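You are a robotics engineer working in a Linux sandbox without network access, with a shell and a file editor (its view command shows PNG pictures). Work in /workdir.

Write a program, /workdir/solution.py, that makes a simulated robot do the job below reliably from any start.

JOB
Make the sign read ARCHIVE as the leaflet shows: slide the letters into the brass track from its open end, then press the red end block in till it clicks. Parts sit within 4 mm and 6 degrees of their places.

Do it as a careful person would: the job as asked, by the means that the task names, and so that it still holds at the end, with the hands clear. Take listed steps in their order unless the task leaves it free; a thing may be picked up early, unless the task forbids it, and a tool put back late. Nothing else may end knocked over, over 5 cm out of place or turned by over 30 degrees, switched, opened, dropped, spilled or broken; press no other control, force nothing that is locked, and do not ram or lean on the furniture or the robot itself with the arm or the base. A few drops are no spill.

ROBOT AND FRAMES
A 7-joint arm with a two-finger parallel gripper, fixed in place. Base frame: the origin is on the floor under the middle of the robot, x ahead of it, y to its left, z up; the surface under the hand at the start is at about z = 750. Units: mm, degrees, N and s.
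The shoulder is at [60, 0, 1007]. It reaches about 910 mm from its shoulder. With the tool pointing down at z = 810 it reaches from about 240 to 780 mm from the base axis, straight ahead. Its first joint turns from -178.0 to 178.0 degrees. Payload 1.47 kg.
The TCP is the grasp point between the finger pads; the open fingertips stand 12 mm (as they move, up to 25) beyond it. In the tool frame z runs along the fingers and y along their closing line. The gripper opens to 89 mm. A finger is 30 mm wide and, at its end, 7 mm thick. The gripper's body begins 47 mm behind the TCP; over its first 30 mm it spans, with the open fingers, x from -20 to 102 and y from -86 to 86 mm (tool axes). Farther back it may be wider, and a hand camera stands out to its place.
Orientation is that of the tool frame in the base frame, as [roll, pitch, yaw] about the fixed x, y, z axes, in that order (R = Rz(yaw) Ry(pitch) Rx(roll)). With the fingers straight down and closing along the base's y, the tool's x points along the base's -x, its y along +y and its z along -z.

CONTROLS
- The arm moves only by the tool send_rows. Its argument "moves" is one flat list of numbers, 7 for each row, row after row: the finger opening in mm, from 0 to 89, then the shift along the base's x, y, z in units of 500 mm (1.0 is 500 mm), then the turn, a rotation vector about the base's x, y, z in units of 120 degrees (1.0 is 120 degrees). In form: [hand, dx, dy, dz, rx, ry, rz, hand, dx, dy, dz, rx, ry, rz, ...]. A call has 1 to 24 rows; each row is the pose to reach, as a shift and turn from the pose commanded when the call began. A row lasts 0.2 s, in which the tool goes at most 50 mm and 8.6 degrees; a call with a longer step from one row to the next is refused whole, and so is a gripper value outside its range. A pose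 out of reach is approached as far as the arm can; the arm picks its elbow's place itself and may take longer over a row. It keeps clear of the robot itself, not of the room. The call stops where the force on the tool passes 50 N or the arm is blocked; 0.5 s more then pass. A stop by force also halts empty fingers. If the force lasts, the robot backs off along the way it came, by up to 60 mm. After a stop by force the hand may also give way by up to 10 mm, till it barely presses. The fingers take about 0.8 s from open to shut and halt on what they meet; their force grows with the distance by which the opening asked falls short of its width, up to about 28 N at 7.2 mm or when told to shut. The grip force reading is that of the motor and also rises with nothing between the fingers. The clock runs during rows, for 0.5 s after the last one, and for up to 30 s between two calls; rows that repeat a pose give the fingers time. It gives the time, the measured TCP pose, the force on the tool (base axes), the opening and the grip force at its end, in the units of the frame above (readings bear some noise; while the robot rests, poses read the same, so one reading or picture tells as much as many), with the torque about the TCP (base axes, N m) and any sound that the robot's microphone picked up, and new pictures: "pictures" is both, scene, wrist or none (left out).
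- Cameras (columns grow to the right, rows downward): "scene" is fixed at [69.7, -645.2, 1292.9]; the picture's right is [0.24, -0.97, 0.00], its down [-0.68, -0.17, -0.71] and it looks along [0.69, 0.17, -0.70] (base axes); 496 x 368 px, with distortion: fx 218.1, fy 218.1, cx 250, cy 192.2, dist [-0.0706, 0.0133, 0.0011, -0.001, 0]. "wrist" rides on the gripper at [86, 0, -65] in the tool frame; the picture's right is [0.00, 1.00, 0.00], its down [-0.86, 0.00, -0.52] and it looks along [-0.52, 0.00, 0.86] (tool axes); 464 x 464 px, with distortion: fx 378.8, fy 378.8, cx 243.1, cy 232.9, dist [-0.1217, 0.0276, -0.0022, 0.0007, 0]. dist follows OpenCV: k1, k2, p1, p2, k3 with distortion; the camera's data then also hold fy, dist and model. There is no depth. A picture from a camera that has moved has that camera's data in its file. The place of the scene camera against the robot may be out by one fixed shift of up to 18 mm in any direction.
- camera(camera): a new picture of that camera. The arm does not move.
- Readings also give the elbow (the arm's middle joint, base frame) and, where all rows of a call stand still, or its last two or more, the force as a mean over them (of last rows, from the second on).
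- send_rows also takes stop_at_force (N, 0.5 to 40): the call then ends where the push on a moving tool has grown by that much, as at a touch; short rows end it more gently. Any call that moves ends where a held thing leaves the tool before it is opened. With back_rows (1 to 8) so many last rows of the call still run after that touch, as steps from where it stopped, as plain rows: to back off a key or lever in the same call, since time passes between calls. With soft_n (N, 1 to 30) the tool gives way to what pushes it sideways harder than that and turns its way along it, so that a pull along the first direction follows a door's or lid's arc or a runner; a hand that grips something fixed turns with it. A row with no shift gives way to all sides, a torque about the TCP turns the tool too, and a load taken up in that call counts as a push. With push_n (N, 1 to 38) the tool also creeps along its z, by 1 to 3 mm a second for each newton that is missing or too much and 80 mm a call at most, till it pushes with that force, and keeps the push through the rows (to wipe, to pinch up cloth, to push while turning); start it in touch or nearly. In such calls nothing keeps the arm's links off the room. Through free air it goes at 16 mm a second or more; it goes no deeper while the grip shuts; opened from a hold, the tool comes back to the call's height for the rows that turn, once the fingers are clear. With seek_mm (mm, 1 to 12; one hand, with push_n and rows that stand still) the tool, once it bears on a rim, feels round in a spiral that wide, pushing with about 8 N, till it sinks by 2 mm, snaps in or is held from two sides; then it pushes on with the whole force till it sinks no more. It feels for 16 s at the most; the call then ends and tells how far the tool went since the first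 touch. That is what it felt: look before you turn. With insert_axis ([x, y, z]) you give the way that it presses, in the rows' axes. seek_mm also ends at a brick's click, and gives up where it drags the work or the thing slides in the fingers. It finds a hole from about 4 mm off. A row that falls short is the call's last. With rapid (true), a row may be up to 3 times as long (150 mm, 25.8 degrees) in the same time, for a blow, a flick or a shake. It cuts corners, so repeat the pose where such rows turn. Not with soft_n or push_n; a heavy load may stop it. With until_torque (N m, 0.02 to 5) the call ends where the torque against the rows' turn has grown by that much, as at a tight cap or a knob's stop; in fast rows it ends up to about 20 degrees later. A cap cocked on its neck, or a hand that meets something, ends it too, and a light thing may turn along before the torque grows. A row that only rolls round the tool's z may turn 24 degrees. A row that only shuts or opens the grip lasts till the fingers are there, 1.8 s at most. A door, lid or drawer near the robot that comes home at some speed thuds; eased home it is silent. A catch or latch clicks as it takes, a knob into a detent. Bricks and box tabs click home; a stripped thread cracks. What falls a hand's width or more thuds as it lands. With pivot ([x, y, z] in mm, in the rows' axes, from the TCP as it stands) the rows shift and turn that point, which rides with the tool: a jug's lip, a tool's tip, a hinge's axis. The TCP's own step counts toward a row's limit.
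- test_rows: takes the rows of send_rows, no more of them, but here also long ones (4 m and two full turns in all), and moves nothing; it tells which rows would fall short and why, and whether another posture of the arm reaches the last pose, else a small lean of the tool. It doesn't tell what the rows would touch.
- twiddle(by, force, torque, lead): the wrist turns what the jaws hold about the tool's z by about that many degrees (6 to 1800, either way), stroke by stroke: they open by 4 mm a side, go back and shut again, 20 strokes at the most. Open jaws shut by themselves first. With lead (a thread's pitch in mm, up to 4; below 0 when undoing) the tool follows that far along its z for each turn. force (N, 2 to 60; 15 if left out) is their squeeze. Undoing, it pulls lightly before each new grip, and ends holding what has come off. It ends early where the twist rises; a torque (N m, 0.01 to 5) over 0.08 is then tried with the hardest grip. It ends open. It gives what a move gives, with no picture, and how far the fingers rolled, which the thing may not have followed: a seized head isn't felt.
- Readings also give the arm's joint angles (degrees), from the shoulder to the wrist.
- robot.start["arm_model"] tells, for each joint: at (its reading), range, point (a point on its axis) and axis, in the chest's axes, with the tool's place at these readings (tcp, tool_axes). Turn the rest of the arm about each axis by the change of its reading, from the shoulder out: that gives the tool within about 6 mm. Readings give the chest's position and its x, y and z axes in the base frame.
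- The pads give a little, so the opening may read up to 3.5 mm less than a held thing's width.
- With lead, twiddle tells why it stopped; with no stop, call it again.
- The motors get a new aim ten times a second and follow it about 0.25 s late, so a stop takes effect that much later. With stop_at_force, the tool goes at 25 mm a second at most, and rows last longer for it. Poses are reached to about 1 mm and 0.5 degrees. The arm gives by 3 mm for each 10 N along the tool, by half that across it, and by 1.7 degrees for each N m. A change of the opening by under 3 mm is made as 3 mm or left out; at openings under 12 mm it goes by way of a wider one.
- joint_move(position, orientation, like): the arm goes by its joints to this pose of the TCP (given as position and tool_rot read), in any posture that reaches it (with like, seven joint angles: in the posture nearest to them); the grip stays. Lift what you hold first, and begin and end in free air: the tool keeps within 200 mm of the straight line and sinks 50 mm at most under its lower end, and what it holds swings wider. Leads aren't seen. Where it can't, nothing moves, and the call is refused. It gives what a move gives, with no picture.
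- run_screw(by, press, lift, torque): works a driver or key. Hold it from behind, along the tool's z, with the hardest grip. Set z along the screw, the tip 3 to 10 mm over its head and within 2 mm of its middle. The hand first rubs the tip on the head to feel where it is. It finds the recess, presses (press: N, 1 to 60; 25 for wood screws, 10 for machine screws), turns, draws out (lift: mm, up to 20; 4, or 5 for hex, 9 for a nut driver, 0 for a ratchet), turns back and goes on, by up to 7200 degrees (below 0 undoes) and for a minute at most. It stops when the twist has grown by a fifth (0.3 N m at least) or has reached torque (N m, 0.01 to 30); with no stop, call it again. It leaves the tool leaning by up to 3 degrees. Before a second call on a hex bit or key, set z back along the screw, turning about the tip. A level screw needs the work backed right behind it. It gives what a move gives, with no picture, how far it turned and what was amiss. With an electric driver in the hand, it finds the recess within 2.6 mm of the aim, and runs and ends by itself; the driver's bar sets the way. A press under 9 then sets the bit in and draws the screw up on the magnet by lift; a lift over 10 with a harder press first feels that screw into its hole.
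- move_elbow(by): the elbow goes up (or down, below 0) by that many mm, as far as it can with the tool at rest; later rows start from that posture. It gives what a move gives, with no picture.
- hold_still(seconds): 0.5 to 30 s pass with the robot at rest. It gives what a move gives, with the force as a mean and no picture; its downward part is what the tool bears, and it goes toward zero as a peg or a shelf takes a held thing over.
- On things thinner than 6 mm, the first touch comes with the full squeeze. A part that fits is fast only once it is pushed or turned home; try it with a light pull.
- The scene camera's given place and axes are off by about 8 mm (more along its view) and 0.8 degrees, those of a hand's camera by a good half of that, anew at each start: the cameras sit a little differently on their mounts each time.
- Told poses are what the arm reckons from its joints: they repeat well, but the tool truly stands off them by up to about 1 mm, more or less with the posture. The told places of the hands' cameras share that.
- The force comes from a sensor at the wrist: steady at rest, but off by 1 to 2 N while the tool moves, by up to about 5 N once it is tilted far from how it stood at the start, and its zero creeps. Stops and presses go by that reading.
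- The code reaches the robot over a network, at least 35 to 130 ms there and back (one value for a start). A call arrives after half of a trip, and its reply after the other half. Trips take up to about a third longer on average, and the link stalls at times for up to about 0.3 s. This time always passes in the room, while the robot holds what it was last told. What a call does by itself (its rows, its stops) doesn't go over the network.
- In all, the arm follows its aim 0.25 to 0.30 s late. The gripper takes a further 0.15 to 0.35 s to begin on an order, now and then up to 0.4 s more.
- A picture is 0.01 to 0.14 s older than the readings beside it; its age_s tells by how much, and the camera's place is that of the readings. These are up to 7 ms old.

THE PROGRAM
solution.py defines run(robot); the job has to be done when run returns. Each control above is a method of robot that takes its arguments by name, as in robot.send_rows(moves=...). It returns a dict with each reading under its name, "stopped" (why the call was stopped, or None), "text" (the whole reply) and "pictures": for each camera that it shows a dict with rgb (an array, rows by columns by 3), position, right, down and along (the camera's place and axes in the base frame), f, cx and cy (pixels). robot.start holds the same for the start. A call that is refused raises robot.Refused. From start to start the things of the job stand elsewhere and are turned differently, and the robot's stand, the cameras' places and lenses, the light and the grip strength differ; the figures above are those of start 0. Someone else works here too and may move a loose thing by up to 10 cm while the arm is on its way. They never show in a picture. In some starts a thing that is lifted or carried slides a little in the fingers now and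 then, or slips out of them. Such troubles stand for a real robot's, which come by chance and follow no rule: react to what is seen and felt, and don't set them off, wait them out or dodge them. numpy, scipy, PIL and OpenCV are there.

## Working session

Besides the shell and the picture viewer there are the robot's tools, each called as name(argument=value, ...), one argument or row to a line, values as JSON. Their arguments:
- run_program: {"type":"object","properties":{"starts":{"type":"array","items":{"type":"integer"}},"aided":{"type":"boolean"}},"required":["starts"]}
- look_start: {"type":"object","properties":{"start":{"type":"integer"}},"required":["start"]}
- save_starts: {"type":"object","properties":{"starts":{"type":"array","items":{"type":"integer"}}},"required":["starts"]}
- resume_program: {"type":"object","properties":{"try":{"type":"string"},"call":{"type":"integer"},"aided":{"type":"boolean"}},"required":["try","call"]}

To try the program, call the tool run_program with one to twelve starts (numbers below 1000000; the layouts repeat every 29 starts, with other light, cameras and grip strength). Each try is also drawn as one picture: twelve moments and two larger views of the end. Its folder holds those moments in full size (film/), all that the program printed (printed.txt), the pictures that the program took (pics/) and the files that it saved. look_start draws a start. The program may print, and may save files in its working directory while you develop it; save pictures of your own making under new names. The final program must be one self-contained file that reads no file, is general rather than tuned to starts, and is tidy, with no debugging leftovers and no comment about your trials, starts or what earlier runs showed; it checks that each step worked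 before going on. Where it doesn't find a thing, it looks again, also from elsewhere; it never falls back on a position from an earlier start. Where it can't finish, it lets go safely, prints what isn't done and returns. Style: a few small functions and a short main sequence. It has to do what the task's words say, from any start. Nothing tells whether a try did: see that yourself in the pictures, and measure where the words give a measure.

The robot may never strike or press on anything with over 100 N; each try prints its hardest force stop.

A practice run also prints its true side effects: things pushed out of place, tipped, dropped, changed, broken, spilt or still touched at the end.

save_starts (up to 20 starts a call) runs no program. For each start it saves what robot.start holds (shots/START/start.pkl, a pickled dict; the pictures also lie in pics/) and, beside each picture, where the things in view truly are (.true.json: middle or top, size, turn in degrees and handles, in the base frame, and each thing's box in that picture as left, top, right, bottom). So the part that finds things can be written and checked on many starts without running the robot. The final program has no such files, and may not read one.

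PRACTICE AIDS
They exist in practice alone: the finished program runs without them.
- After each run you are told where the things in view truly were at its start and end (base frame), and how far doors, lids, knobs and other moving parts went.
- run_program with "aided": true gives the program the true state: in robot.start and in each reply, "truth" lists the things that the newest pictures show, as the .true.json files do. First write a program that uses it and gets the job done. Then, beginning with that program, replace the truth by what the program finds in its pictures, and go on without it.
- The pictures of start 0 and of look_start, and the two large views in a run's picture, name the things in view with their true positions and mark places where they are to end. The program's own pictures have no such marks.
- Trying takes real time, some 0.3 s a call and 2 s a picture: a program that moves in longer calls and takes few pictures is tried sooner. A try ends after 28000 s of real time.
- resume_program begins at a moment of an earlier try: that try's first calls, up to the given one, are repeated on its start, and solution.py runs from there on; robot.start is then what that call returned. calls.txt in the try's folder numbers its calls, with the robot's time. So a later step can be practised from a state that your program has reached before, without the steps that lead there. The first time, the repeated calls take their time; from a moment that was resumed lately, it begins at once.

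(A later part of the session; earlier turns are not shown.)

```bash
cd /workdir && sed -n 420,850p solution.py
```

```text
    "N": [[(-1, -1), (-1, 1), (1, -1), (1, 1)]],
    "F": [[(-1, -1), (-1, 1), (1, 1)], [(-1, 0.1), (0.9, 0.1)]],
}
FACE_X, FACE_Z = np.meshgrid(np.arange(-15, 15.1, 0.5), np.arange(8, 38.1, 0.5))


@lru_cache(None)
def glyph(letter):
    ink = np.zeros((FACE_X.shape[0] * 4, FACE_X.shape[1] * 4), np.float32)
    for stroke in STROKES[letter]:
        line = (np.array(stroke) * [WIDTH[letter] / 2 - 6.3, 9.8] + 15.25) * 8
        cv2.polylines(ink, [line.round().astype(np.int32)], False, 1.0, 37)
    return cv2.GaussianBlur(cv2.resize(ink, FACE_X.shape[::-1], interpolation=cv2.INTER_AREA), (0, 0), 1.5)


def read_letter(tile, pictures, bodies):
    """Name the tile and turn its frame to put the letter in front, if a picture shows the letter."""
    readings = []
    on_tile = abs(FACE_X) < tile.width / 2 - 1.5
    for pose in (tile.pose, tile.pose @ turn(z=180)):
        face = apply(pose, np.stack([FACE_X, np.full(FACE_X.shape, -6.2), FACE_Z], -1))
        ink, total = 0.0, 1e-9
        for picture in pictures:
            eye = apply(inv(pose), picture.eye) - [0, -6, 23]
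            if -eye[1] > 0.25 * norm(eye) and picture.shows(face[on_tile][::7], bodies).mean() > 0.85:
                grey = sample(picture.smooth, picture.project(face)).mean(2)[on_tile]
                weight = (eye[1] / norm(eye) ** 2) ** 2
                ink, total = ink + weight * (1 - grey / np.percentile(grey, 85)), total + weight
        if np.std(ink / total) > 0.1:
            readings += [(np.corrcoef(ink, glyph(letter)[on_tile])[0, 1] - 0.04 * abs(WIDTH[letter] - tile.width),
                          letter, pose) for letter in STROKES]
    if readings:
        likeness, letter, pose = max(readings, key=lambda reading: reading[0])
        if likeness > 0.68:
            tile.name, tile.width, tile.pose = letter, WIDTH[letter], pose


def match_edges(thing, pictures, bodies, reach):
    """Per picture: the thing's visible edge points and directions, and the edges found near them."""
    points, directions = thing.edges()
    for picture in pictures:
        shown = picture.shows(apply(thing.pose, points), [(thing.pose, thing.boxes), *bodies])
        yield (picture, points[shown], directions[shown], *picture.find_edges(
            apply(thing.pose, points[shown]), directions[shown] @ thing.pose[:3, :3].T, reach))


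def edge_votes(thing, pictures, bodies):
    """For each of the thing's axes: how many visible edge points the pictures bear out, and of how many."""
    votes, counts = np.zeros(3), np.zeros(3)
    for picture, points, directions, found, normals, weights in match_edges(thing, pictures, bodies, 2):
        off = ((picture.project(apply(thing.pose, points)) - found) * normals).sum(1)
        votes += np.sqrt(weights) / (1 + (off * norm(picture.eye - thing.centre) / 400) ** 4) @ directions
        counts += directions.sum(0)
    return votes, counts


def refine(thing, pictures, bodies, stiffness, reaches=(4, 3, 2), frame=np.eye(4)):
    """The thing, fitted to the pictures' edges. Stiffness: along and about the frame's axes, and in width."""
    thing, drift = replace(thing), np.zeros(7)
    for reach in reaches:
        matches = list(match_edges(thing, pictures, bodies, reach))
        pivot = shift(*thing.centre - frame[:3, 3]) @ frame

        def misfit(step):
            pose, stretch = pivot @ nudge(step) @ inv(pivot) @ thing.pose, [1 + step[6] / thing.width, 1, 1]
            return np.concatenate([((picture.project(apply(pose, points * stretch)) - found) * normals).sum(1)
                                   for picture, points, _, found, normals, _ in matches])

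        step = robust_step(misfit, np.concatenate([match[-1] for match in matches]), reach / 3, stiffness, drift)
        drift += step
        thing.pose = pivot @ nudge(step) @ inv(pivot) @ thing.pose
        if not thing.name:
            thing.width = float(np.clip(thing.width + step[6], 14, 32))
    votes, counts = edge_votes(thing, pictures, bodies)
    thing.fit, thing.evidence = np.median(votes / (counts + 3)), (votes - 0.3 * counts).sum()
    return thing


def lying_poses(block):
    """How a part is turned when it lies on its side, and on its face."""
    return turn(y=102.5 if block else 90), turn(x=101 if block else 94.8)


def grounded(part, pose):
    """This pose of the part, shifted to rest on the origin."""
    lowest = min(apply(pose, corners(box))[:, 2].min() for box in part.boxes)
    return shift(*-apply(pose, [0, 0, part.height / 2])[:2], -lowest) @ pose


@lru_cache(None)
def resting_shapes(block, leaning):
    """The ways a part can rest, or else lean, on the origin, in groups that differ by their yaw alone."""
    side, face = lying_poses(block)
    rests, widths = zip((turn(), turn(x=180), side, face), (180, 180, 360, 360)), (15, 23.5, 27, 30)
    if leaning:
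        tilts = [turn(x=by) for by in (25, 42, 59, 76, 115, 133, 152)] + [turn(y=by) for by in (25, 45, 65, 118, 135, 155)]
        rests, widths = product(tilts + [turn(y=by) @ face for by in (-62, -42, -22, 22, 42, 62)], [360]), (15, 27)
    parts = [Part(turn(), WIDTH[BLOCK], BLOCK)] if block else [Part(turn(), width) for width in widths]
    return [(part, np.array([turn(z=yaw) @ grounded(part, rest) for yaw in range(0, span, 10)]))
            for part, (rest, span) in product(parts, rests)]


def guess_poses(spot, pictures, shapes):
    """For each way of resting near this spot of a surface, the best match, with its score."""
    offsets = plan_grid(*[np.arange(-12, 12.1, 2)] * 2, 0).reshape(-1, 3)
    guesses = []
    for part, poses in shapes:
        points, directions = part.edges(6)
        poses = shift(*spot) @ poses
        score = 0.0
        for picture in pictures:
            eyes = apply_all(inv(poses), picture.eye[None])
            pixels, tangent = picture.tangents(apply_all(poses, points), directions @ poses[:, :3, :3].transpose(0, 2, 1))
            length = abs(tangent) * ~hidden(points, eyes, part.boxes) * norm(picture.eye - spot)
            moves = picture.project(spot + [0, 0, 20] + offsets) - picture.project(spot + [0, 0, 20])
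            cell = [1, picture.grain.shape[1]]
            index = (pixels.round().astype(int) @ cell)[:, None] + (moves.round().astype(int) @ cell)[:, None]
            expected = (length * np.exp(-2j * np.angle(tangent))).astype(np.complex64)
            borne_out = (picture.grain.take(index, mode="clip") @ expected[..., None])[..., 0].real
            score += borne_out - 0.2 * length.sum(1)[:, None]
        yaw, offset = np.unravel_index(np.argmax(score), score.shape)
        guesses.append((score.max(), Part(shift(*offsets[offset]) @ poses[yaw], part.width, part.name)))
    return guesses


def best_views(pictures, spot, most):
    """The nearest pictures that show all of what stands at this spot."""
    room = spot + corners(((-14, -14, 0), (14, 14, 38)))
    return sorted((p for p in pictures if p.shows(room).all()), key=lambda p: norm(p.eye - spot))[:most]


def paleness(tile, pictures):
    """Blue over red of the tile's bright parts: near 1 for ivory, less for wood and brass."""
    inside = (apply(tile.pose, tile.edges(6)[0]) + tile.centre) / 2
    red, _, blue = np.percentile(np.vstack([sample(p.smooth, p.project(inside)) for p in pictures]), 65, axis=0)
    return blue / (red + 1)


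def best_fit(spot, pictures, bench, shapes):
    """The one of these shapes, on any surface near the spot, that the pictures bear out best."""
    levels = set(bench.ground(spot + plan_grid((-12, 0, 12), (-12, 0, 12), 0)).ravel())
    guesses = [guess for level in levels for guess in guess_poses(np.r_[spot[:2], level], pictures[:5], shapes)]
    return max((refine(part, pictures, bench.bodies(), RESTING[:6] + (50 if part.name else 0.3,), (4, 3, 3, 2))
                for _, part in sorted(guesses, key=lambda guess: -guess[0])[:5]), key=lambda part: part.evidence)


def part_at(spot, pictures, bench, block, thorough):
    """The tile or block that explains the edges at this spot, or None."""
    near = best_views(pictures, np.r_[spot[:2], bench.ground(spot)], 6)
    if len(near) < 2:
        return None
    part = best_fit(spot, near, bench, resting_shapes(block, False))
    if thorough or 0.35 < part.fit < 0.62:
        leaning = best_fit(spot, near, bench, resting_shapes(block, True))
        part = leaning if leaning.evidence > 1.1 * part.evidence + 10 else part
    if not block:
        read_letter(part, pictures, bench.bodies())
    if part.name:
        return part if part.fit > 0.35 else None
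    return part if part.fit > 0.48 and part.evidence > 60 and paleness(part, near) > 0.6 else None


def colour_maps(picture):
    """How ivory, how red and how blue each pixel is."""
    red, green, blue = np.moveaxis(np.log(picture.smooth + 8), -1, 0)
    ivory = cv2.morphologyEx(picture.smooth.min(2), cv2.MORPH_CLOSE, np.ones((9, 9))) / 255
    return np.dstack([ivory, np.clip(red - green - 1.5 * abs(green - blue), 0, 0.8), blue - red])


def agreed_colours(pictures, grid):
    """The colour values that most pictures reach at these points; 0 where under two of them see."""
    stack = np.sort([np.where(picture.shows(grid)[..., None], sample(colour_maps(picture), picture.project(grid)), np.inf)
                     for picture in pictures], 0)
    count = np.isfinite(stack).sum(0)
    return np.float32(np.where(count > 1, np.take_along_axis(stack, count[None] // 4, 0)[0], 0))


def desk_grid(bench, z):
    return apply(bench.board, plan_grid(np.arange(-510, 511, 3), np.arange(-330, 280, 3), z))


def likely_spots(pictures, bench, block):
    """Places where the pictures agree on a small patch of the part's colour above the surface."""
    grid = desk_grid(bench, 0)
    grid[..., 2] = bench.ground(grid)
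    strength = 0.0
    for height in (18,) if block else (15, 27, 40):
        plan = agreed_colours(pictures, grid + [0, 0, height])[..., int(block)].copy()
        plan -= cv2.morphologyEx(plan, cv2.MORPH_OPEN, np.ones((17, 17)))
        blobs = cv2.GaussianBlur(plan, (0, 0), 2.2) - cv2.GaussianBlur(plan, (0, 0), 8)
        strength = np.maximum(strength, blobs * (blobs == maximum_filter(blobs, 9)))
    peaks = (strength == maximum_filter(strength, 7)) & (strength > 0.06) & (bench.headroom(grid) > 5)
    return grid[peaks][np.argsort(-strength[peaks])]


def tight_box(patch, bare):
    """The body round the patch's points that takes in the fewest of the bare ones."""
    def box(yaw):
        flat = apply(turn(z=-yaw), patch)[:, :2]
        return (*flat.min(0) - 1, DESK), (*flat.max(0) + 1, FOLDER_TOP)

    yaw = min(range(90), key=lambda yaw: (box_distance(apply(turn(z=-yaw), bare), box(yaw)) < 0.1).sum())
    return turn(z=yaw), (box(yaw),)


def find_clutter(pictures, bench):
    """Boxes round the blue folders that lie beside the board."""
    grid = desk_grid(bench, FOLDER_TOP)
    blue = agreed_colours(pictures, grid)[..., 2] * (bench.headroom(grid) > 0)
    count, labels = cv2.connectedComponents(np.uint8(blue > 0.7))
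    patches = [grid[labels == label] for label in range(1, count)]
    return [tight_box(patch, grid[(labels == 0) & (blue != 0)]) for patch in patches if len(patch) > 300]


def find_leaflet(pictures, bench):
    """How far along the board the leaflet's middle stands, from where its white bottom margin ends."""
    xs = np.arange(100, 321, 2)
    margin = apply(bench.board, [[(x, 184 + up / 2, DESK + up) for x in xs] for up in range(8, 22, 3)])
    white = agreed_colours(pictures, margin)[..., 0].max(0)
    return xs[10 + np.convolve(white, np.repeat([-1, 1], 10), "valid").argmax()] - LEAFLET_WIDTH / 2


def admit(part, bench):
    """Add a part to the bench, unless it is known already or would lie inside something else."""
    points = apply(part.pose, np.vstack([part.edges()[0], [0, 0, part.height / 2]]))
    depth = max(-box_distance(apply(inv(pose), points), box).min()
                for pose, boxes in replace(bench, clutter=[]).bodies() for box in boxes)
    if depth < 4.1 and part.name not in bench.placed + [other.name for other in bench.loose if other.name]:
        bench.loose.append(part)


def find_parts(pictures, bench):
    """Add the loose parts that these pictures show to the bench: first the plain ones, then the awkward ones."""
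    spots = {block: likely_spots(pictures, bench, block) for block in (False, True)}
    for thorough, most in ((False, 25), (True, 5)):
        found = [part_at(spot, pictures, bench, block, thorough)
                 for block in spots for spot in list(filter(bench.vacant, spots[block]))[:most]]
        for part in sorted(filter(None, found), key=lambda part: (not part.name, -part.evidence)):
            admit(part, bench)


@dataclass
class Sign:
    """The plinth and its brass track, as a thing to fit to pictures."""
    pose: np.ndarray
    fit: float = 0.0
    evidence: float = 0.0
    name, width, boxes = "sign", 229, SIGN

    @property
    def centre(self):
        return apply(self.pose, [POCKET_START, 0, TRACK_TOP])

    @staticmethod
    @lru_cache(None)
    def edges(spacing=3):
        pocket = (POCKET_START, -9.7, TRACK_FLOOR), (POCKET_END, 9.7, TRACK_TOP)
        lips = (CLOSED_END, -6.7, TRACK_FLOOR), (POCKET_START - 4, 6.7, TRACK_TOP)
        rims = []
        for box in (PLINTH, RAIL, END_STOP, pocket, lips):
            points, directions = creases((box,), spacing)
            closed = (directions[:, 0] > 0) | (abs(points[:, 0]) > 100)
            rims.append(np.c_[points, directions][closed & (points[:, 2] == box[1][2])])
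        return np.hsplit(np.vstack(rims), 2)


def search_sign(pictures, bench):
    """The sign's best pose anywhere near its last one."""
    points, directions = Sign.edges(16)
    offsets = plan_grid(*[np.arange(-114, 115, 3)] * 2, 0).reshape(-1, 1, 3)
    guesses = []
    for yaw in np.arange(-45, 46, 1.5):
        pose, score = bench.track @ turn(z=yaw), 0.0
        for picture in best_views(pictures, apply(bench.track, [0, 0, MAT_TOP]), 6):
            pixels, tangent = picture.tangents(apply(pose, points) + offsets, directions @ pose[:3, :3].T)
            score += picture.alignment(pixels, tangent).sum(1)
        guesses.append((score.max(), Sign(shift(*offsets[score.argmax(), 0]) @ pose)))
    return max((refine(sign, pictures, [], LEVEL, (6, 4, 3, 2)) for _, sign in sorted(guesses, key=lambda g: -g[0])[:4]),
               key=lambda sign: sign.evidence)


# ---------------------------------------------------------------- the arm

def pose_of(reading):
    pose = shift(*reading["position"])
    pose[:3, :3] = Rotation.from_euler("xyz", reading["tool_rot"], degrees=True).as_matrix()
    return pose


class Kinematics:
    """The arm's chain of joints; works on many postures at once."""

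    def __init__(self, start):
        model, chest = start["arm_model"], np.array(start["chest axes"])
        self.zero, self.limits = np.array(model["at"]), np.array(model["range"])
        self.tool = shift(*model["tcp"] @ chest + start["chest position"])
        self.tool[:3, :3] = Rotation.from_matrix((model["tool_axes"] @ chest).T).as_matrix()
        self.points = model["point"] @ chest + start["chest position"]
        self.axes = model["axis"] @ chest
        self.axes /= norm(self.axes, axis=1, keepdims=True)

    def forward(self, postures):
        """The tool's poses, and each joint's place and axis."""
        chain = np.tile(np.eye(4), (len(postures), 1, 1))
        joint, points, axes = chain.copy(), [], []
        for point, axis, angles in zip(self.points, self.axes, (postures - self.zero).T):
            points.append(chain[:, :3, :3] @ point + chain[:, :3, 3])
            axes.append(chain[:, :3, :3] @ axis)
            joint[:, :3, :3] = Rotation.from_rotvec(np.outer(angles, axis), degrees=True).as_matrix()
            joint[:, :3, 3] = point - joint[:, :3, :3] @ point
            chain = chain @ joint
        return chain @ self.tool, np.stack(points, 1), np.stack(axes, 1)

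    def solve(self, goals):
        """Elbow-up postures for these poses, and which of them get there with room to spare."""
        goals = np.reshape(goals, (-1, 4, 4))
        postures = np.tile([0.0, 20, 0, 100, 0, 60, 0], (len(goals), 1))
        postures[:, 0] = bearing((goals[:, :3, 3] - 250 * goals[:, :3, 2] - self.points[0]).T)
        roll = inv(self.forward(postures)[0]) @ goals
        postures[:, 6] = bearing((roll[:, 1, 0] - roll[:, 0, 1], roll[:, 0, 0] + roll[:, 1, 1]))
        ease = np.array([1, 1, 0.15, 1, 1, 1, 1])
        for _ in range(25):
            tool, points, axes = self.forward(postures)
            twist = Rotation.from_matrix(goals[:, :3, :3] @ tool[:, :3, :3].transpose(0, 2, 1)).as_rotvec()
            error = np.hstack([(goals - tool)[:, :3, 3] / 300, twist])
            effect = np.concatenate([np.cross(axes, tool[:, None, :3, 3] - points) / 300, axes], 2) * ease[:, None]
            damped = effect.transpose(0, 2, 1) @ effect + 0.002 * np.eye(6)
            step = (effect @ np.linalg.solve(damped, error[..., None]))[..., 0] * ease
            postures += np.degrees(step / np.maximum(1, abs(step).max(1, keepdims=True) / 0.3))
        postures[:, 6] = (postures[:, 6] + 180) % 360 - 180
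        spare = np.minimum(postures - self.limits[:, 0], self.limits[:, 1] - postures)
        within = (spare > 6).all(1) & (spare[:, 6] > 6 + 0.3 * abs(postures[:, 4]))
        return postures, within & (norm(error, axis=1) < 0.003) & (postures[:, 3] > 33)


class Arm:
    """The robot's controls in terms of poses, with its newest reading and its load (a part and its grasp)."""

    def __init__(self, robot):
        self.robot, self.reading = robot, robot.start
        self.kinematics = Kinematics(robot.start)
        self.mount = np.eye(4)
        self.grip = min(self.opening, 89.0)
        self.load, self.tried = None, []
        self.heard_click = False

    @property
    def pose(self):
        return pose_of(self.reading)

    @property
    def posture(self):
        return np.array(self.reading["joint angles"])

    @property
    def opening(self):
        return self.reading["gripper_width"]

    @property
    def force(self):
        return np.array(self.reading.get("mean force") or self.reading["contact_force"])

    def misgiving(self, tool):
        """A cost for going once more to a pose that has been tried already."""
        return sum(60 for pose in self.tried if apart(pose, tool) < 10 and norm((pose - tool)[:3, :3]) < 0.45)

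    def send(self, steps, **options):
        """Run rows given as shifts and turns from the present aim; True if nothing stopped them."""
        rows = np.c_[np.full(len(steps), self.grip), np.divide(steps, [500] * 3 + [120] * 3)]
        self.reading = self.robot.send_rows(moves=rows.ravel().tolist(), **options)
        self.heard_click |= bool(re.search(r"heard:.*(snap|click)", self.reading["text"]))
        return not self.reading["stopped"]

    def move(self, goal, pace=40.0, **options):
        """Go straight to a pose at `pace` mm a row; True if nothing stopped the move."""
        way = np.r_[(goal - self.pose)[:3, 3], rotvec(goal @ inv(self.pose))]
        rows = max(norm(way[:3]) / pace, norm(way[3:]) / 8, 1)
        calls = int(np.ceil(rows / 23))
        shares = np.minimum(np.arange(1, np.ceil(rows / calls) + 2) / np.ceil(rows / calls), 1) / calls
        return all(self.send(np.outer(shares, way), **options) for _ in range(calls))

    def swing(self, goal, posture):
        """Go by the joints, or along the same way by rows where the robot refuses that."""
        angles = Rotation.from_matrix(goal[:3, :3]).as_euler("xyz", degrees=True)
        try:
            self.reading = self.robot.joint_move(position=goal[:3, 3].tolist(), orientation=angles.tolist(),
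                                                 like=posture.tolist())
        except self.robot.Refused:
            postures = np.linspace(self.posture, posture, 2 + int(abs(posture - self.posture).max() / 30))
            for pose in self.kinematics.forward(postures[1:])[0]:
                if not self.move(pose):
                    break
        if self.reading["stopped"] or apart(self.pose, goal) > 6:
            raise Trouble((self.reading["stopped"] or "the arm fell short").split(";")[0].split(": ")[-1])

        self.grip = opening
        self.send(np.zeros((3, 6)))

    def look(self):
        reply = self.robot.camera(camera="wrist")
        return Picture(reply["pictures"]["wrist"], self.pose, self.opening, self.mount)


# ---------------------------------------------------------------- moving about without touching

CRUISE = 895
HAND_BODY = [((-22, -62, -77), (22, 62, -47)), ((-42, -60, -150), (42, 60, -77)),
             ((22, -26, -110), (104, 26, -47)), ((-46, -46, -290), (46, 46, -150))]


@lru_cache(None)
def hand_points(opening):
    """Points over the fingers, the gripper's body, the camera and the wrist, in the tool frame."""
    fingers = finger_boxes(opening)
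    return np.vstack([corners(box) for box in fingers + HAND_BODY] + [creases((box,), 7)[0] for box in fingers[::4]]
                     + [creases((box,), 20)[0] for box in fingers[1::4] + fingers[2::4] + HAND_BODY[:3]])


def gaps(points, bench, but=None):
    """Each point's distance from the desk and from all that stands on it."""
    gap = np.minimum(points[..., 2] - DESK, bench.headroom(points))
    low = points[..., 2] < DESK + 125
    near = gap[low]
    for pose, boxes in bench.bodies(but):
        local = apply(inv(pose), points[low])
        near = np.minimum.reduce([near] + [box_distance(local, box) for box in boxes])
    gap[low] = near
    return gap
```

```bash
cd /workdir && sed -n 850,1260p solution.py
```

```text
def clearance(poses, opening, bench, but=None):
    """How far the hand keeps from everything, with an extra margin between its body and the corners of tall things."""
    poses = np.reshape(poses, (-1, 4, 4))
    peaks = np.vstack([apply(pose, corners(box)) for pose, boxes in bench.bodies(but) for box in boxes])
    peaks = apply_all(inv(poses), peaks[peaks[:, 2] > DESK + 30])
    from_body = np.min([box_distance(peaks, box).min(1) for box in HAND_BODY], 0) - 8
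    return np.minimum(gaps(apply_all(poses, hand_points(round(opening))), bench, but).min(1), from_body)


def links_clear(arm, bench, postures):
    joints = arm.kinematics.forward(postures)[1]
    return gaps(np.linspace(joints[:, 3], joints[:, 5], 6, axis=1), bench).min(1) > 75


def reachable(arm, bench, *stages):
    """Which ways the arm can follow in one posture; each stage holds one pose of every way."""
    postures, solved = arm.kinematics.solve(stages)
    fine = (solved & links_clear(arm, bench, postures)).reshape(len(stages), -1).all(0)
    return fine & (np.ptp(postures.reshape(len(stages), -1, 7), axis=0).max(1) < 50)


def roomy(poses, opening, bench):
    """In which poses the hand, and what it may hold, are well off everything."""
    load = gaps(apply_all(poses, corners(((-20, -15, 25), (20, 15, 50)))), bench).min(1)
    return (load > 8) & (clearance(poses, opening, bench) > 12)


def over(arm, bench, pose):
    """A pose at cruising height over this one, drawn in toward the robot where reach or room need it."""
    inward = -pose[:2, 3] / norm(pose[:2, 3])
    poses = np.array([shift(*inward * by, max(CRUISE - pose[2, 3], 0)) @ pose for by in (0, 12, 25, 40, 60)])
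    return poses[np.argmax(reachable(arm, bench, poses) * (1 + roomy(shift(*-5 * inward) @ poses, 0, bench)))]


def can_descend(arm, bench, *way):
    """Whether the arm can come down from cruising height and follow these poses."""
    return reachable(arm, bench, over(arm, bench, way[0]), *way)[0]


def swing_is_clear(arm, bench, first, last):
    """Whether the joints' straight way is a direct one that keeps off everything."""
    postures = np.linspace(first, last, 30)
    poses = arm.kinematics.forward(postures)[0]
    places = poses[:, :3, 3]
    direct = norm(places - np.linspace(places[0], places[-1], 30), axis=1).max() < 170
    level = places[:, 2].min() > min(places[0, 2], places[-1, 2]) - 30
    return direct and level and roomy(poses, arm.opening, bench).all() and links_clear(arm, bench, postures).all()


def home_pose(bench):
    return bench.board @ shift(0, -90, CRUISE + 10) @ turn(z=-90) @ DOWN


def rise(arm, bench):
    if arm.pose[2, 3] < CRUISE - 5:
        arm.move(over(arm, bench, arm.pose), 25)


def feel(arm, goal, pace, force):
    """Go straight toward a pose; True if the hand met something. A stop counts only if its force lasts at rest."""
    way, idle = (goal - arm.pose)[:3, 3], arm.force
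    step = np.r_[1.2 * way / (norm(way) + 1e-6), 0, 0, 0]
    for _ in range(8):
        if arm.move(goal, pace, stop_at_force=force):
            return False
        for steps in (1, 2):
            arm.send([step] * 3)
            if norm(arm.force - idle) > 1.8:
                arm.send([-steps * step] * 2)
                return True
    return True


def approach(arm, goal, force=6):
    """Go straight to a pose where nothing should be in the way, and come back if something is."""
    start = arm.pose
    if feel(arm, goal, 5, force) and apart(arm.pose, goal) > 3:
        arm.move(start, 15)
        raise Trouble("the hand met something on its way")


def eased(pose, share, back, higher):
    """A pose back toward the wrist and higher up, with this share of the hand's lean taken out."""
    axis = np.cross(pose[:3, 2], [0, 0, -1])
    lean = np.degrees(np.arctan2(norm(axis), -pose[2, 2]))
    easier = turn(*share * lean * axis / (norm(axis) + 1e-9)) @ pose
    easier[:3, 3] = *(pose[:2, 3] - back * pose[:2, 2]), CRUISE + higher
    return easier


def plan_route(arm, bench, goal):
    """The poses and postures of clear swings that end over the goal, or None."""
    detours = product(((0.5, 60, 10), (1, 120, 10), (0, 120, 10), (0.5, 60, 70), (0, 0, 70)), (arm.pose, goal))
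    stops = np.array([over(arm, bench, goal), home_pose(bench)] + [eased(pose, *how) for how, pose in detours])
    postures, solved = arm.kinematics.solve(stops)
    between = np.flatnonzero(solved[1:] & solved[0]) + 1
    for route in ([*via, 0] for count in range(4) for via in permutations(between, count)):
        legs = zip([arm.posture, *postures[route]], postures[route])
        if solved[0] and all(swing_is_clear(arm, bench, *leg) for leg in legs):
            return list(zip(stops[route], postures[route]))
    return None


def unwind(arm, bench):
    """Climb, then go in short swings toward the usual posture high over the board's front, while the way is clear."""
    arm.move(eased(arm.pose, 0, 0, 130), 10, stop_at_force=12)
    usual = arm.kinematics.solve(shift(z=120) @ home_pose(bench))[0][0]
    postures = np.linspace(arm.posture, usual, 6)[1:]
    for pose, posture in zip(arm.kinematics.forward(postures)[0], postures):
        if not swing_is_clear(arm, bench, arm.posture, posture):
            break
        arm.swing(pose, posture)


def travel(arm, bench, goal):
    """Go up to cruising height, across by the joints, and down to the goal."""
    for lift in (rise, unwind):
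        lift(arm, bench)
        route = plan_route(arm, bench, goal)
        if route:
            for stop in route:
                arm.swing(*stop)
            return approach(arm, goal) if apart(arm.pose, goal) > 4 else None
    raise Trouble("the arm has no clear way")


# ---------------------------------------------------------------- looking

def view_pose(target, heading, dip, distance):
    """The tool's pose when its camera looks at the target with this heading and dip."""
    back = shift(0.517 * distance - 86, 0, 65 - 0.856 * distance)
    return shift(*target) @ turn(z=heading) @ turn(y=dip - 59) @ DOWN @ back


def look_at(arm, bench, target, heading, dip, distance):
    """A picture of the target from as nearly that side as the arm can get."""
    options = sorted(product(range(-160, 161, 16), (0, 10, 20, -20 if dip > 90 else -40), (0, 50)),
                     key=lambda option: np.abs(option) @ [1, 2.2, 0.25])
    poses = np.array([view_pose(target, heading + aside, dip - lower, distance + 3 * max(lower, 0) + farther)
                      for aside, lower, farther in options])
    for pose in poses[reachable(arm, bench, poses)]:
        if clearance(pose, 89, bench)[0] > 25 and can_descend(arm, bench, pose):
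            travel(arm, bench, pose)
            return arm.look()
    raise Trouble("no place to look from")


def open_up(arm, bench):
    rise(arm, bench)
    if arm.grip < 88:
        arm.set_grip(89)


def confirm_board(pictures, guess, mount):
    """How well the edges of the mat and of the sign bear out a guess at the board, and the fitted pose."""
    board, agreeing = calibrate(pictures, guess, mount)
    sign = refine(Sign(board), pictures, [], LEVEL)
    mount[:] = np.eye(4)
    return agreeing + max(sign.evidence, 0) / 500, board


def find_board(arm):
    """Turn the wrist camera round where the hand is; failing that, from higher up and to both sides."""
    pictures, start = [], arm.pose
    for aside, higher in ((0, 0), (0, 50), (-35, 50), (35, 50)):
        place = turn(z=aside) @ shift(z=higher) @ start
        poses = np.array([place @ turn(z=roll) for roll in range(0, 360, 60)])
        postures, solved = arm.kinematics.solve(poses)
        for index in np.argsort(-postures[:, 6] * np.sign(arm.posture[6])):
            if solved[index]:
                arm.swing(poses[index], postures[index])
                pictures.append(arm.look())
        fits = [confirm_board(pictures, guess, arm.mount) for guess in guess_boards(pictures)]
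        proof, board = max(fits, key=lambda fit: fit[0])
        if proof > 0.55:
            return Bench(board, board)
    raise Trouble("the parts board was not found")


def survey(arm, bench, spread=0):
    """Pictures of the board and the desk round it from all sides; `spread` shifts and turns the views."""
    open_up(arm, bench)
    rounds = ((0, 62, 12, (-330, -130, 70, 270)), (0, 62, -200, (270, 70, -130, -330)),
              (-90, 75, -18, (-270, -90, 90, 270)), (-105, 100, 140, (320, 220, -280)),
              (180, 62, 12, (-270, -70, 130, 330)), (180, 62, -200, (330, 130, -70, -270)),
              (90, 55, 42, (-270, -90, 90, 270)))
    yaw = bearing(bench.board[:, 0])
    return [look_at(arm, bench, apply(bench.board, [x * (1 + 0.25 * spread), y - 40 * spread, BOARD_TOP]),
                    yaw + heading + 20 * spread, dip, 300)
            for heading, dip, y, stations in rounds for x in stations]


def take_stock(pictures, bench):
    """Work out afresh where the sign and all loose parts are."""
    tiles = [(part.pose, part.boxes) for part in map(bench.slot, bench.placed)]
    sign = refine(Sign(bench.track), pictures, tiles, LEVEL)
    if sign.fit < 0.35:
        sign = search_sign(pictures, bench)
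    if sign.fit < 0.35:
        raise Trouble("the brass track was not found")
    bench.track, bench.leaflet = sign.pose, find_leaflet(pictures, bench)
    bench.loose, bench.clutter = [], find_clutter(pictures, bench) or bench.clutter
    find_parts(pictures, bench)


def inspect(arm, bench, part):
    """Look at both faces of a part from close by, and note it anew if it is there."""
    open_up(arm, bench)
    facing = bearing(part.pose[:, 1] if abs(part.pose[2, 1]) < 0.7 else part.pose[:, 0])
    pictures = [look_at(arm, bench, part.centre, facing + aside, 52, 215) for aside in (25, 155, 270)]
    bench.loose = [other for other in bench.loose if other is not part]
    seen = part_at(part.centre, pictures, bench, part.name == BLOCK, thorough=True)
    if seen:
        admit(seen, bench)
    else:
        find_parts(pictures, bench)


def read_the_rest(arm, bench):
    for tile in [part for part in bench.loose if not part.name]:
        inspect(arm, bench, tile)


def look_round(arm, bench, spread):
    """Take stock again, with a close look at the last place of each part that has gone missing."""
    before = bench.loose
    take_stock(survey(arm, bench, spread), bench)
    read_the_rest(arm, bench)
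    for part in before:
        if not any(norm(other.centre - part.centre) < 15 or part.name and other.name == part.name for other in bench.loose):
            inspect(arm, bench, part)
    for name, home in bench.spares.items():
        # A spare that stands upright well away from its place has been put there by someone else.
        if not any(part.name == name and part.upright and (part.is_at(home) or apart(part.pose, home) > 30)
                   for part in bench.loose):
            bench.upset.add(name)


def get_bearings(arm, bench):
    """Calibrate the camera on the mat and find all parts."""
    pictures = []
    for spread in (0, 0.5):
        pictures += survey(arm, bench, spread)
        bench.board, agreeing = calibrate(pictures, bench.board, arm.mount)
        if agreeing > 0.5:
            bench.track = bench.board
            take_stock(pictures, bench)
            read_the_rest(arm, bench)
            bench.spares = {part.name: part.pose for part in bench.loose if part.name in SPARES and part.upright}
            return
    raise Trouble("the green mat was not found")


# ---------------------------------------------------------------- picking up and putting down

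STANDOFF = 50


@dataclass
class Grasp:
    """A way to hold a part: the tool's pose in the part's frame and the width between the fingers.

    `rest` is the most nearly upright way in which the hand can then put the part on a level surface.
    A rough grasp is not square to two faces, so the part may turn as the fingers shut.
    """
    tool: np.ndarray
    span: float
    rest: np.ndarray
    rough: bool = False

    @property
    def fits_pocket(self):
        return not self.rough and abs(self.tool[1, 1]) > 0.99 and self.tool[2, 2] < -0.85


@lru_cache(None)
def grips(width, block):
    """For each pair of faces: their distance, tool poses that grip them, and the share of them gripped."""
    foot, body = part_boxes(width, block)
    height, found = body[1][2], []
    for closing, face, span in ((turn(z=90), foot if block else body, width), (turn(), body, 2 * body[1][1]),
                                (turn(x=90), body, height)):
        rolls = [shift(z=height / 2) @ closing @ turn(y=roll) @ turn(z=flip)
                 for roll, flip in product(range(0, 360, 10), (0, 180))]
        offsets = [shift(aside, 0, depth - fingertip(span)) for aside, depth in product(range(-12, 13, 3), range(-9, 13))]
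        tools = (np.array(rolls)[:, None] @ offsets).reshape(-1, 4, 4)
        pad = (-15, -99, -15), (15, 99, fingertip(span))
        counts = np.where(abs(closing[:3, 1]) > 0.5, 1, 9)
        patches = face[0] + np.subtract(face[1], face[0]) * (np.indices(counts).reshape(3, -1).T + 0.5) / counts
        share = np.clip(0.5 - box_distance(apply_all(inv(tools), patches), pad) / 3, 0, 1).mean(1)
        off_foot = span > 13 or box_distance(apply_all(inv(tools), creases((foot,), 6)[0]), pad).min(1) > 2.5
        sound = (share > 0.25) & off_foot
        found.append((span, tools[sound], share[sound]))
    return found


def lean_cost(tools, span):
    """What it costs to lean the hand so over a surface at height 0; infinite where it would touch."""
    points = np.vstack([corners(box) for box in finger_boxes(span) + HAND_BODY])
    heights = tools[:, 2, :3] @ points.T + tools[:, 2, 3:]
    room = (heights - np.where(points[:, 2] < -30, 9, 0)).min(1)
    lean = np.degrees(np.arccos(np.clip(-tools[:, 2, 2], -1, 1)))
    cost = 0.008 * lean ** 2 + 4 * np.maximum(3.5 - room, 0)
    return np.where((room > 1.8) & (lean < 72) & (abs(tools[:, 2, 1]) < 0.5), cost, np.inf)


def grasp_options(part):
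    """Grasps and their costs; the cheapest are broad, steep ones from which the part can be stood up."""
    block, options = part.name == BLOCK, []
    tip = 24 if block else 8
    rests = [(0, turn()), (25, turn(x=tip)), (25, turn(x=-tip))]
    rests += [(120, pose @ flip) for pose in lying_poses(block)[block:] for flip in (turn(), turn(z=180))]
    rests = [(extra, grounded(part, pose)) for extra, pose in rests]
    for span, tools, share in grips(round(part.width), block):
        putting = np.array([extra + lean_cost(pose @ tools, span) for extra, pose in rests])
        aside = abs(apply_all(inv(tools), np.array([[0, 0, part.height / 2]]))[:, 0, 0])
        cost = (1.3 * lean_cost(grounded(part, part.pose) @ tools, span) + putting.min(0)
                + 14 / np.minimum(share, 0.6) + 10 * share + 0.5 * aside)
        options += [(cost[i], Grasp(tools[i], span, rests[putting[:, i].argmin()][1]))
                    for i in np.flatnonzero(np.isfinite(cost))]
    return [(cost + 100 * (not grasp.fits_pocket), grasp) for cost, grasp in options]


def rough_options(part):
    """Grasps across the part's outline from any side, good only for moving it as it lies, and their costs."""
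    rest, options = grounded(part, part.pose), []
    outline = apply(rest, part.edges(1)[0])
    for yaw in range(0, 360, 10):
        across = apply(turn(z=-yaw), outline)[:, 1]
        span = np.ptp(across)
        middle = turn(z=yaw) @ shift(y=across.min() + span / 2)
        pad = (-15, -99, -15), (15, 99, fingertip(span))
        touched = [outline[abs(across - end) < 2] for end in (across.min(), across.max())]
        for lean, aside, higher in product(range(-63, 64, 9), range(-15, 16, 5), (0, 3)):
            tips = max(outline[:, 2].max() - 22, 3 + 15 * abs(np.sin(np.radians(lean)))) + higher
            tool = middle @ shift(aside, 0, tips) @ turn(y=lean) @ DOWN @ shift(z=-fingertip(span))
            bite = min(-box_distance(apply(inv(tool), points), pad).min() for points in (*touched, outline.mean(0)))
            if bite > -3.5:
                cost = 205 + 2.5 * span + 0.02 * lean ** 2 + abs(aside) + 2 * max(6 - bite, 0) ** 2
                options.append((cost, Grasp(inv(rest) @ tool, span, rest, rough=True)))
    return options


def plan_grasp(arm, bench, part, margin):
    """The best grasp within reach that is free by this margin and the opening to come in with, or None."""
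    options, best = sorted(grasp_options(part) + rough_options(part), key=lambda o: o[0]), (np.inf, None, None)
    while options and options[0][0] < best[0]:
        batch, options = options[:200], options[200:]
        tools = part.pose @ np.array([grasp.tool for _, grasp in batch])
        usable = reachable(arm, bench, tools, tools @ shift(z=-STANDOFF))
        for (cost, grasp), tool in compress(zip(batch, tools), usable):
            cost += arm.misgiving(tool)
            if (cost >= best[0] or clearance(tool, grasp.span, bench, part)[0] < margin + 0.5
                    or not can_descend(arm, bench, tool @ shift(z=-STANDOFF), tool)):
                continue
            if grasp.fits_pocket and part.name in bench.spares:
                cost += 100 * (not can_put(arm, bench, part, grasp, bench.spares[part.name]))
            elif grasp.fits_pocket and part.name:
                cost += 100 * (pocket_pose(arm, bench, part, grasp) is None)
            way_in = [tool @ shift(z=-back) for back in (0, 12, 25, STANDOFF)]
            for spare, extra in ((22, 0), (14, 8), (8, 30), (5, 120)):
                room = clearance(shift(z=2) @ way_in, grasp.span + spare, bench, part).min()
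                total = cost + extra + 12 * max(3.8 - room, 0)
                if room > margin and total < best[0]:
                    best = total, grasp, grasp.span + spare
    return best[1] and best[1:]


def free_pulls(arm, bench, part):
    """The free ways to drag the part over its surface that open up a grasp, the best first."""
    outline = apply(shift(z=3) @ part.pose, part.edges()[0])
    costs, grasps = map(np.array, zip(*((cost, grasp.tool) for cost, grasp in rough_options(part)[::9])))

    def gain(pull):
        tools = shift(*pull) @ part.pose @ grasps
        usable = reachable(arm, bench, tools) & (clearance(tools, 48, bench, part) > 1.5)
        return usable @ np.exp(-costs / 100)

    pulls = [length * turn(z=yaw)[:3, 0] for length in (30, 60) for yaw in range(0, 360, 15)]
    pulls = [pull for pull in pulls if gaps(outline + np.linspace(pull / 10, pull, 10)[:, None], bench, part).min() > -1]
    gains = np.array([gain(pull) for pull in pulls])
    return [pulls[index] for index in np.argsort(-gains) if gains[index] > 0]


def plan_drag(arm, bench, part):
    """Where the shut fingers start, how far they sink and how they pull, or None.

    The lower edge of their tips goes behind the part, or else behind the step of its foot.
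    """
    hands = np.array([turn(z=yaw) @ turn(y=lean) @ DOWN @ shift(15, 0, -fingertip(0))
                      for lean, yaw in product(range(20, 61, 5), range(0, 360, 10))])
    hands = hands[reachable(arm, bench, shift(*part.centre) @ hands)]
    heights = apply(part.pose, part.edges()[0])[:, 2]
    for pull in free_pulls(arm, bench, part) if len(hands) else []:
        edges = [(part.centre - back * pull / norm(pull), heights.min() + 3.5, 0) for back in range(15, 56, 5)]
        if pull @ part.pose[:3, 2] < -0.45 * norm(pull):
            edges.append((part.centre + 6 * part.pose[:3, 2], heights.max() + 3, 8))
        for spot, height, sink in edges:
            starts = shift(*spot[:2], height) @ hands
            for start in starts[clearance(starts, 0, bench) > 2]:
                way = [shift(*share * pull[:2], -0.8 * sink) @ start for share in np.linspace(0, 1, 5)]
                way = [shift(z=40) @ start, shift(z=20) @ start, *way, shift(z=45) @ way[-1]]
                if not arm.misgiving(start) and clearance(way, 0, bench, part).min() > 1 and can_descend(arm, bench, *way):
                    return start, sink, pull
    return None


def drag(arm, bench, start, sink, pull):
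    """Set the shut fingers behind a part and draw it along its surface."""
    arm.tried.append(start)
```

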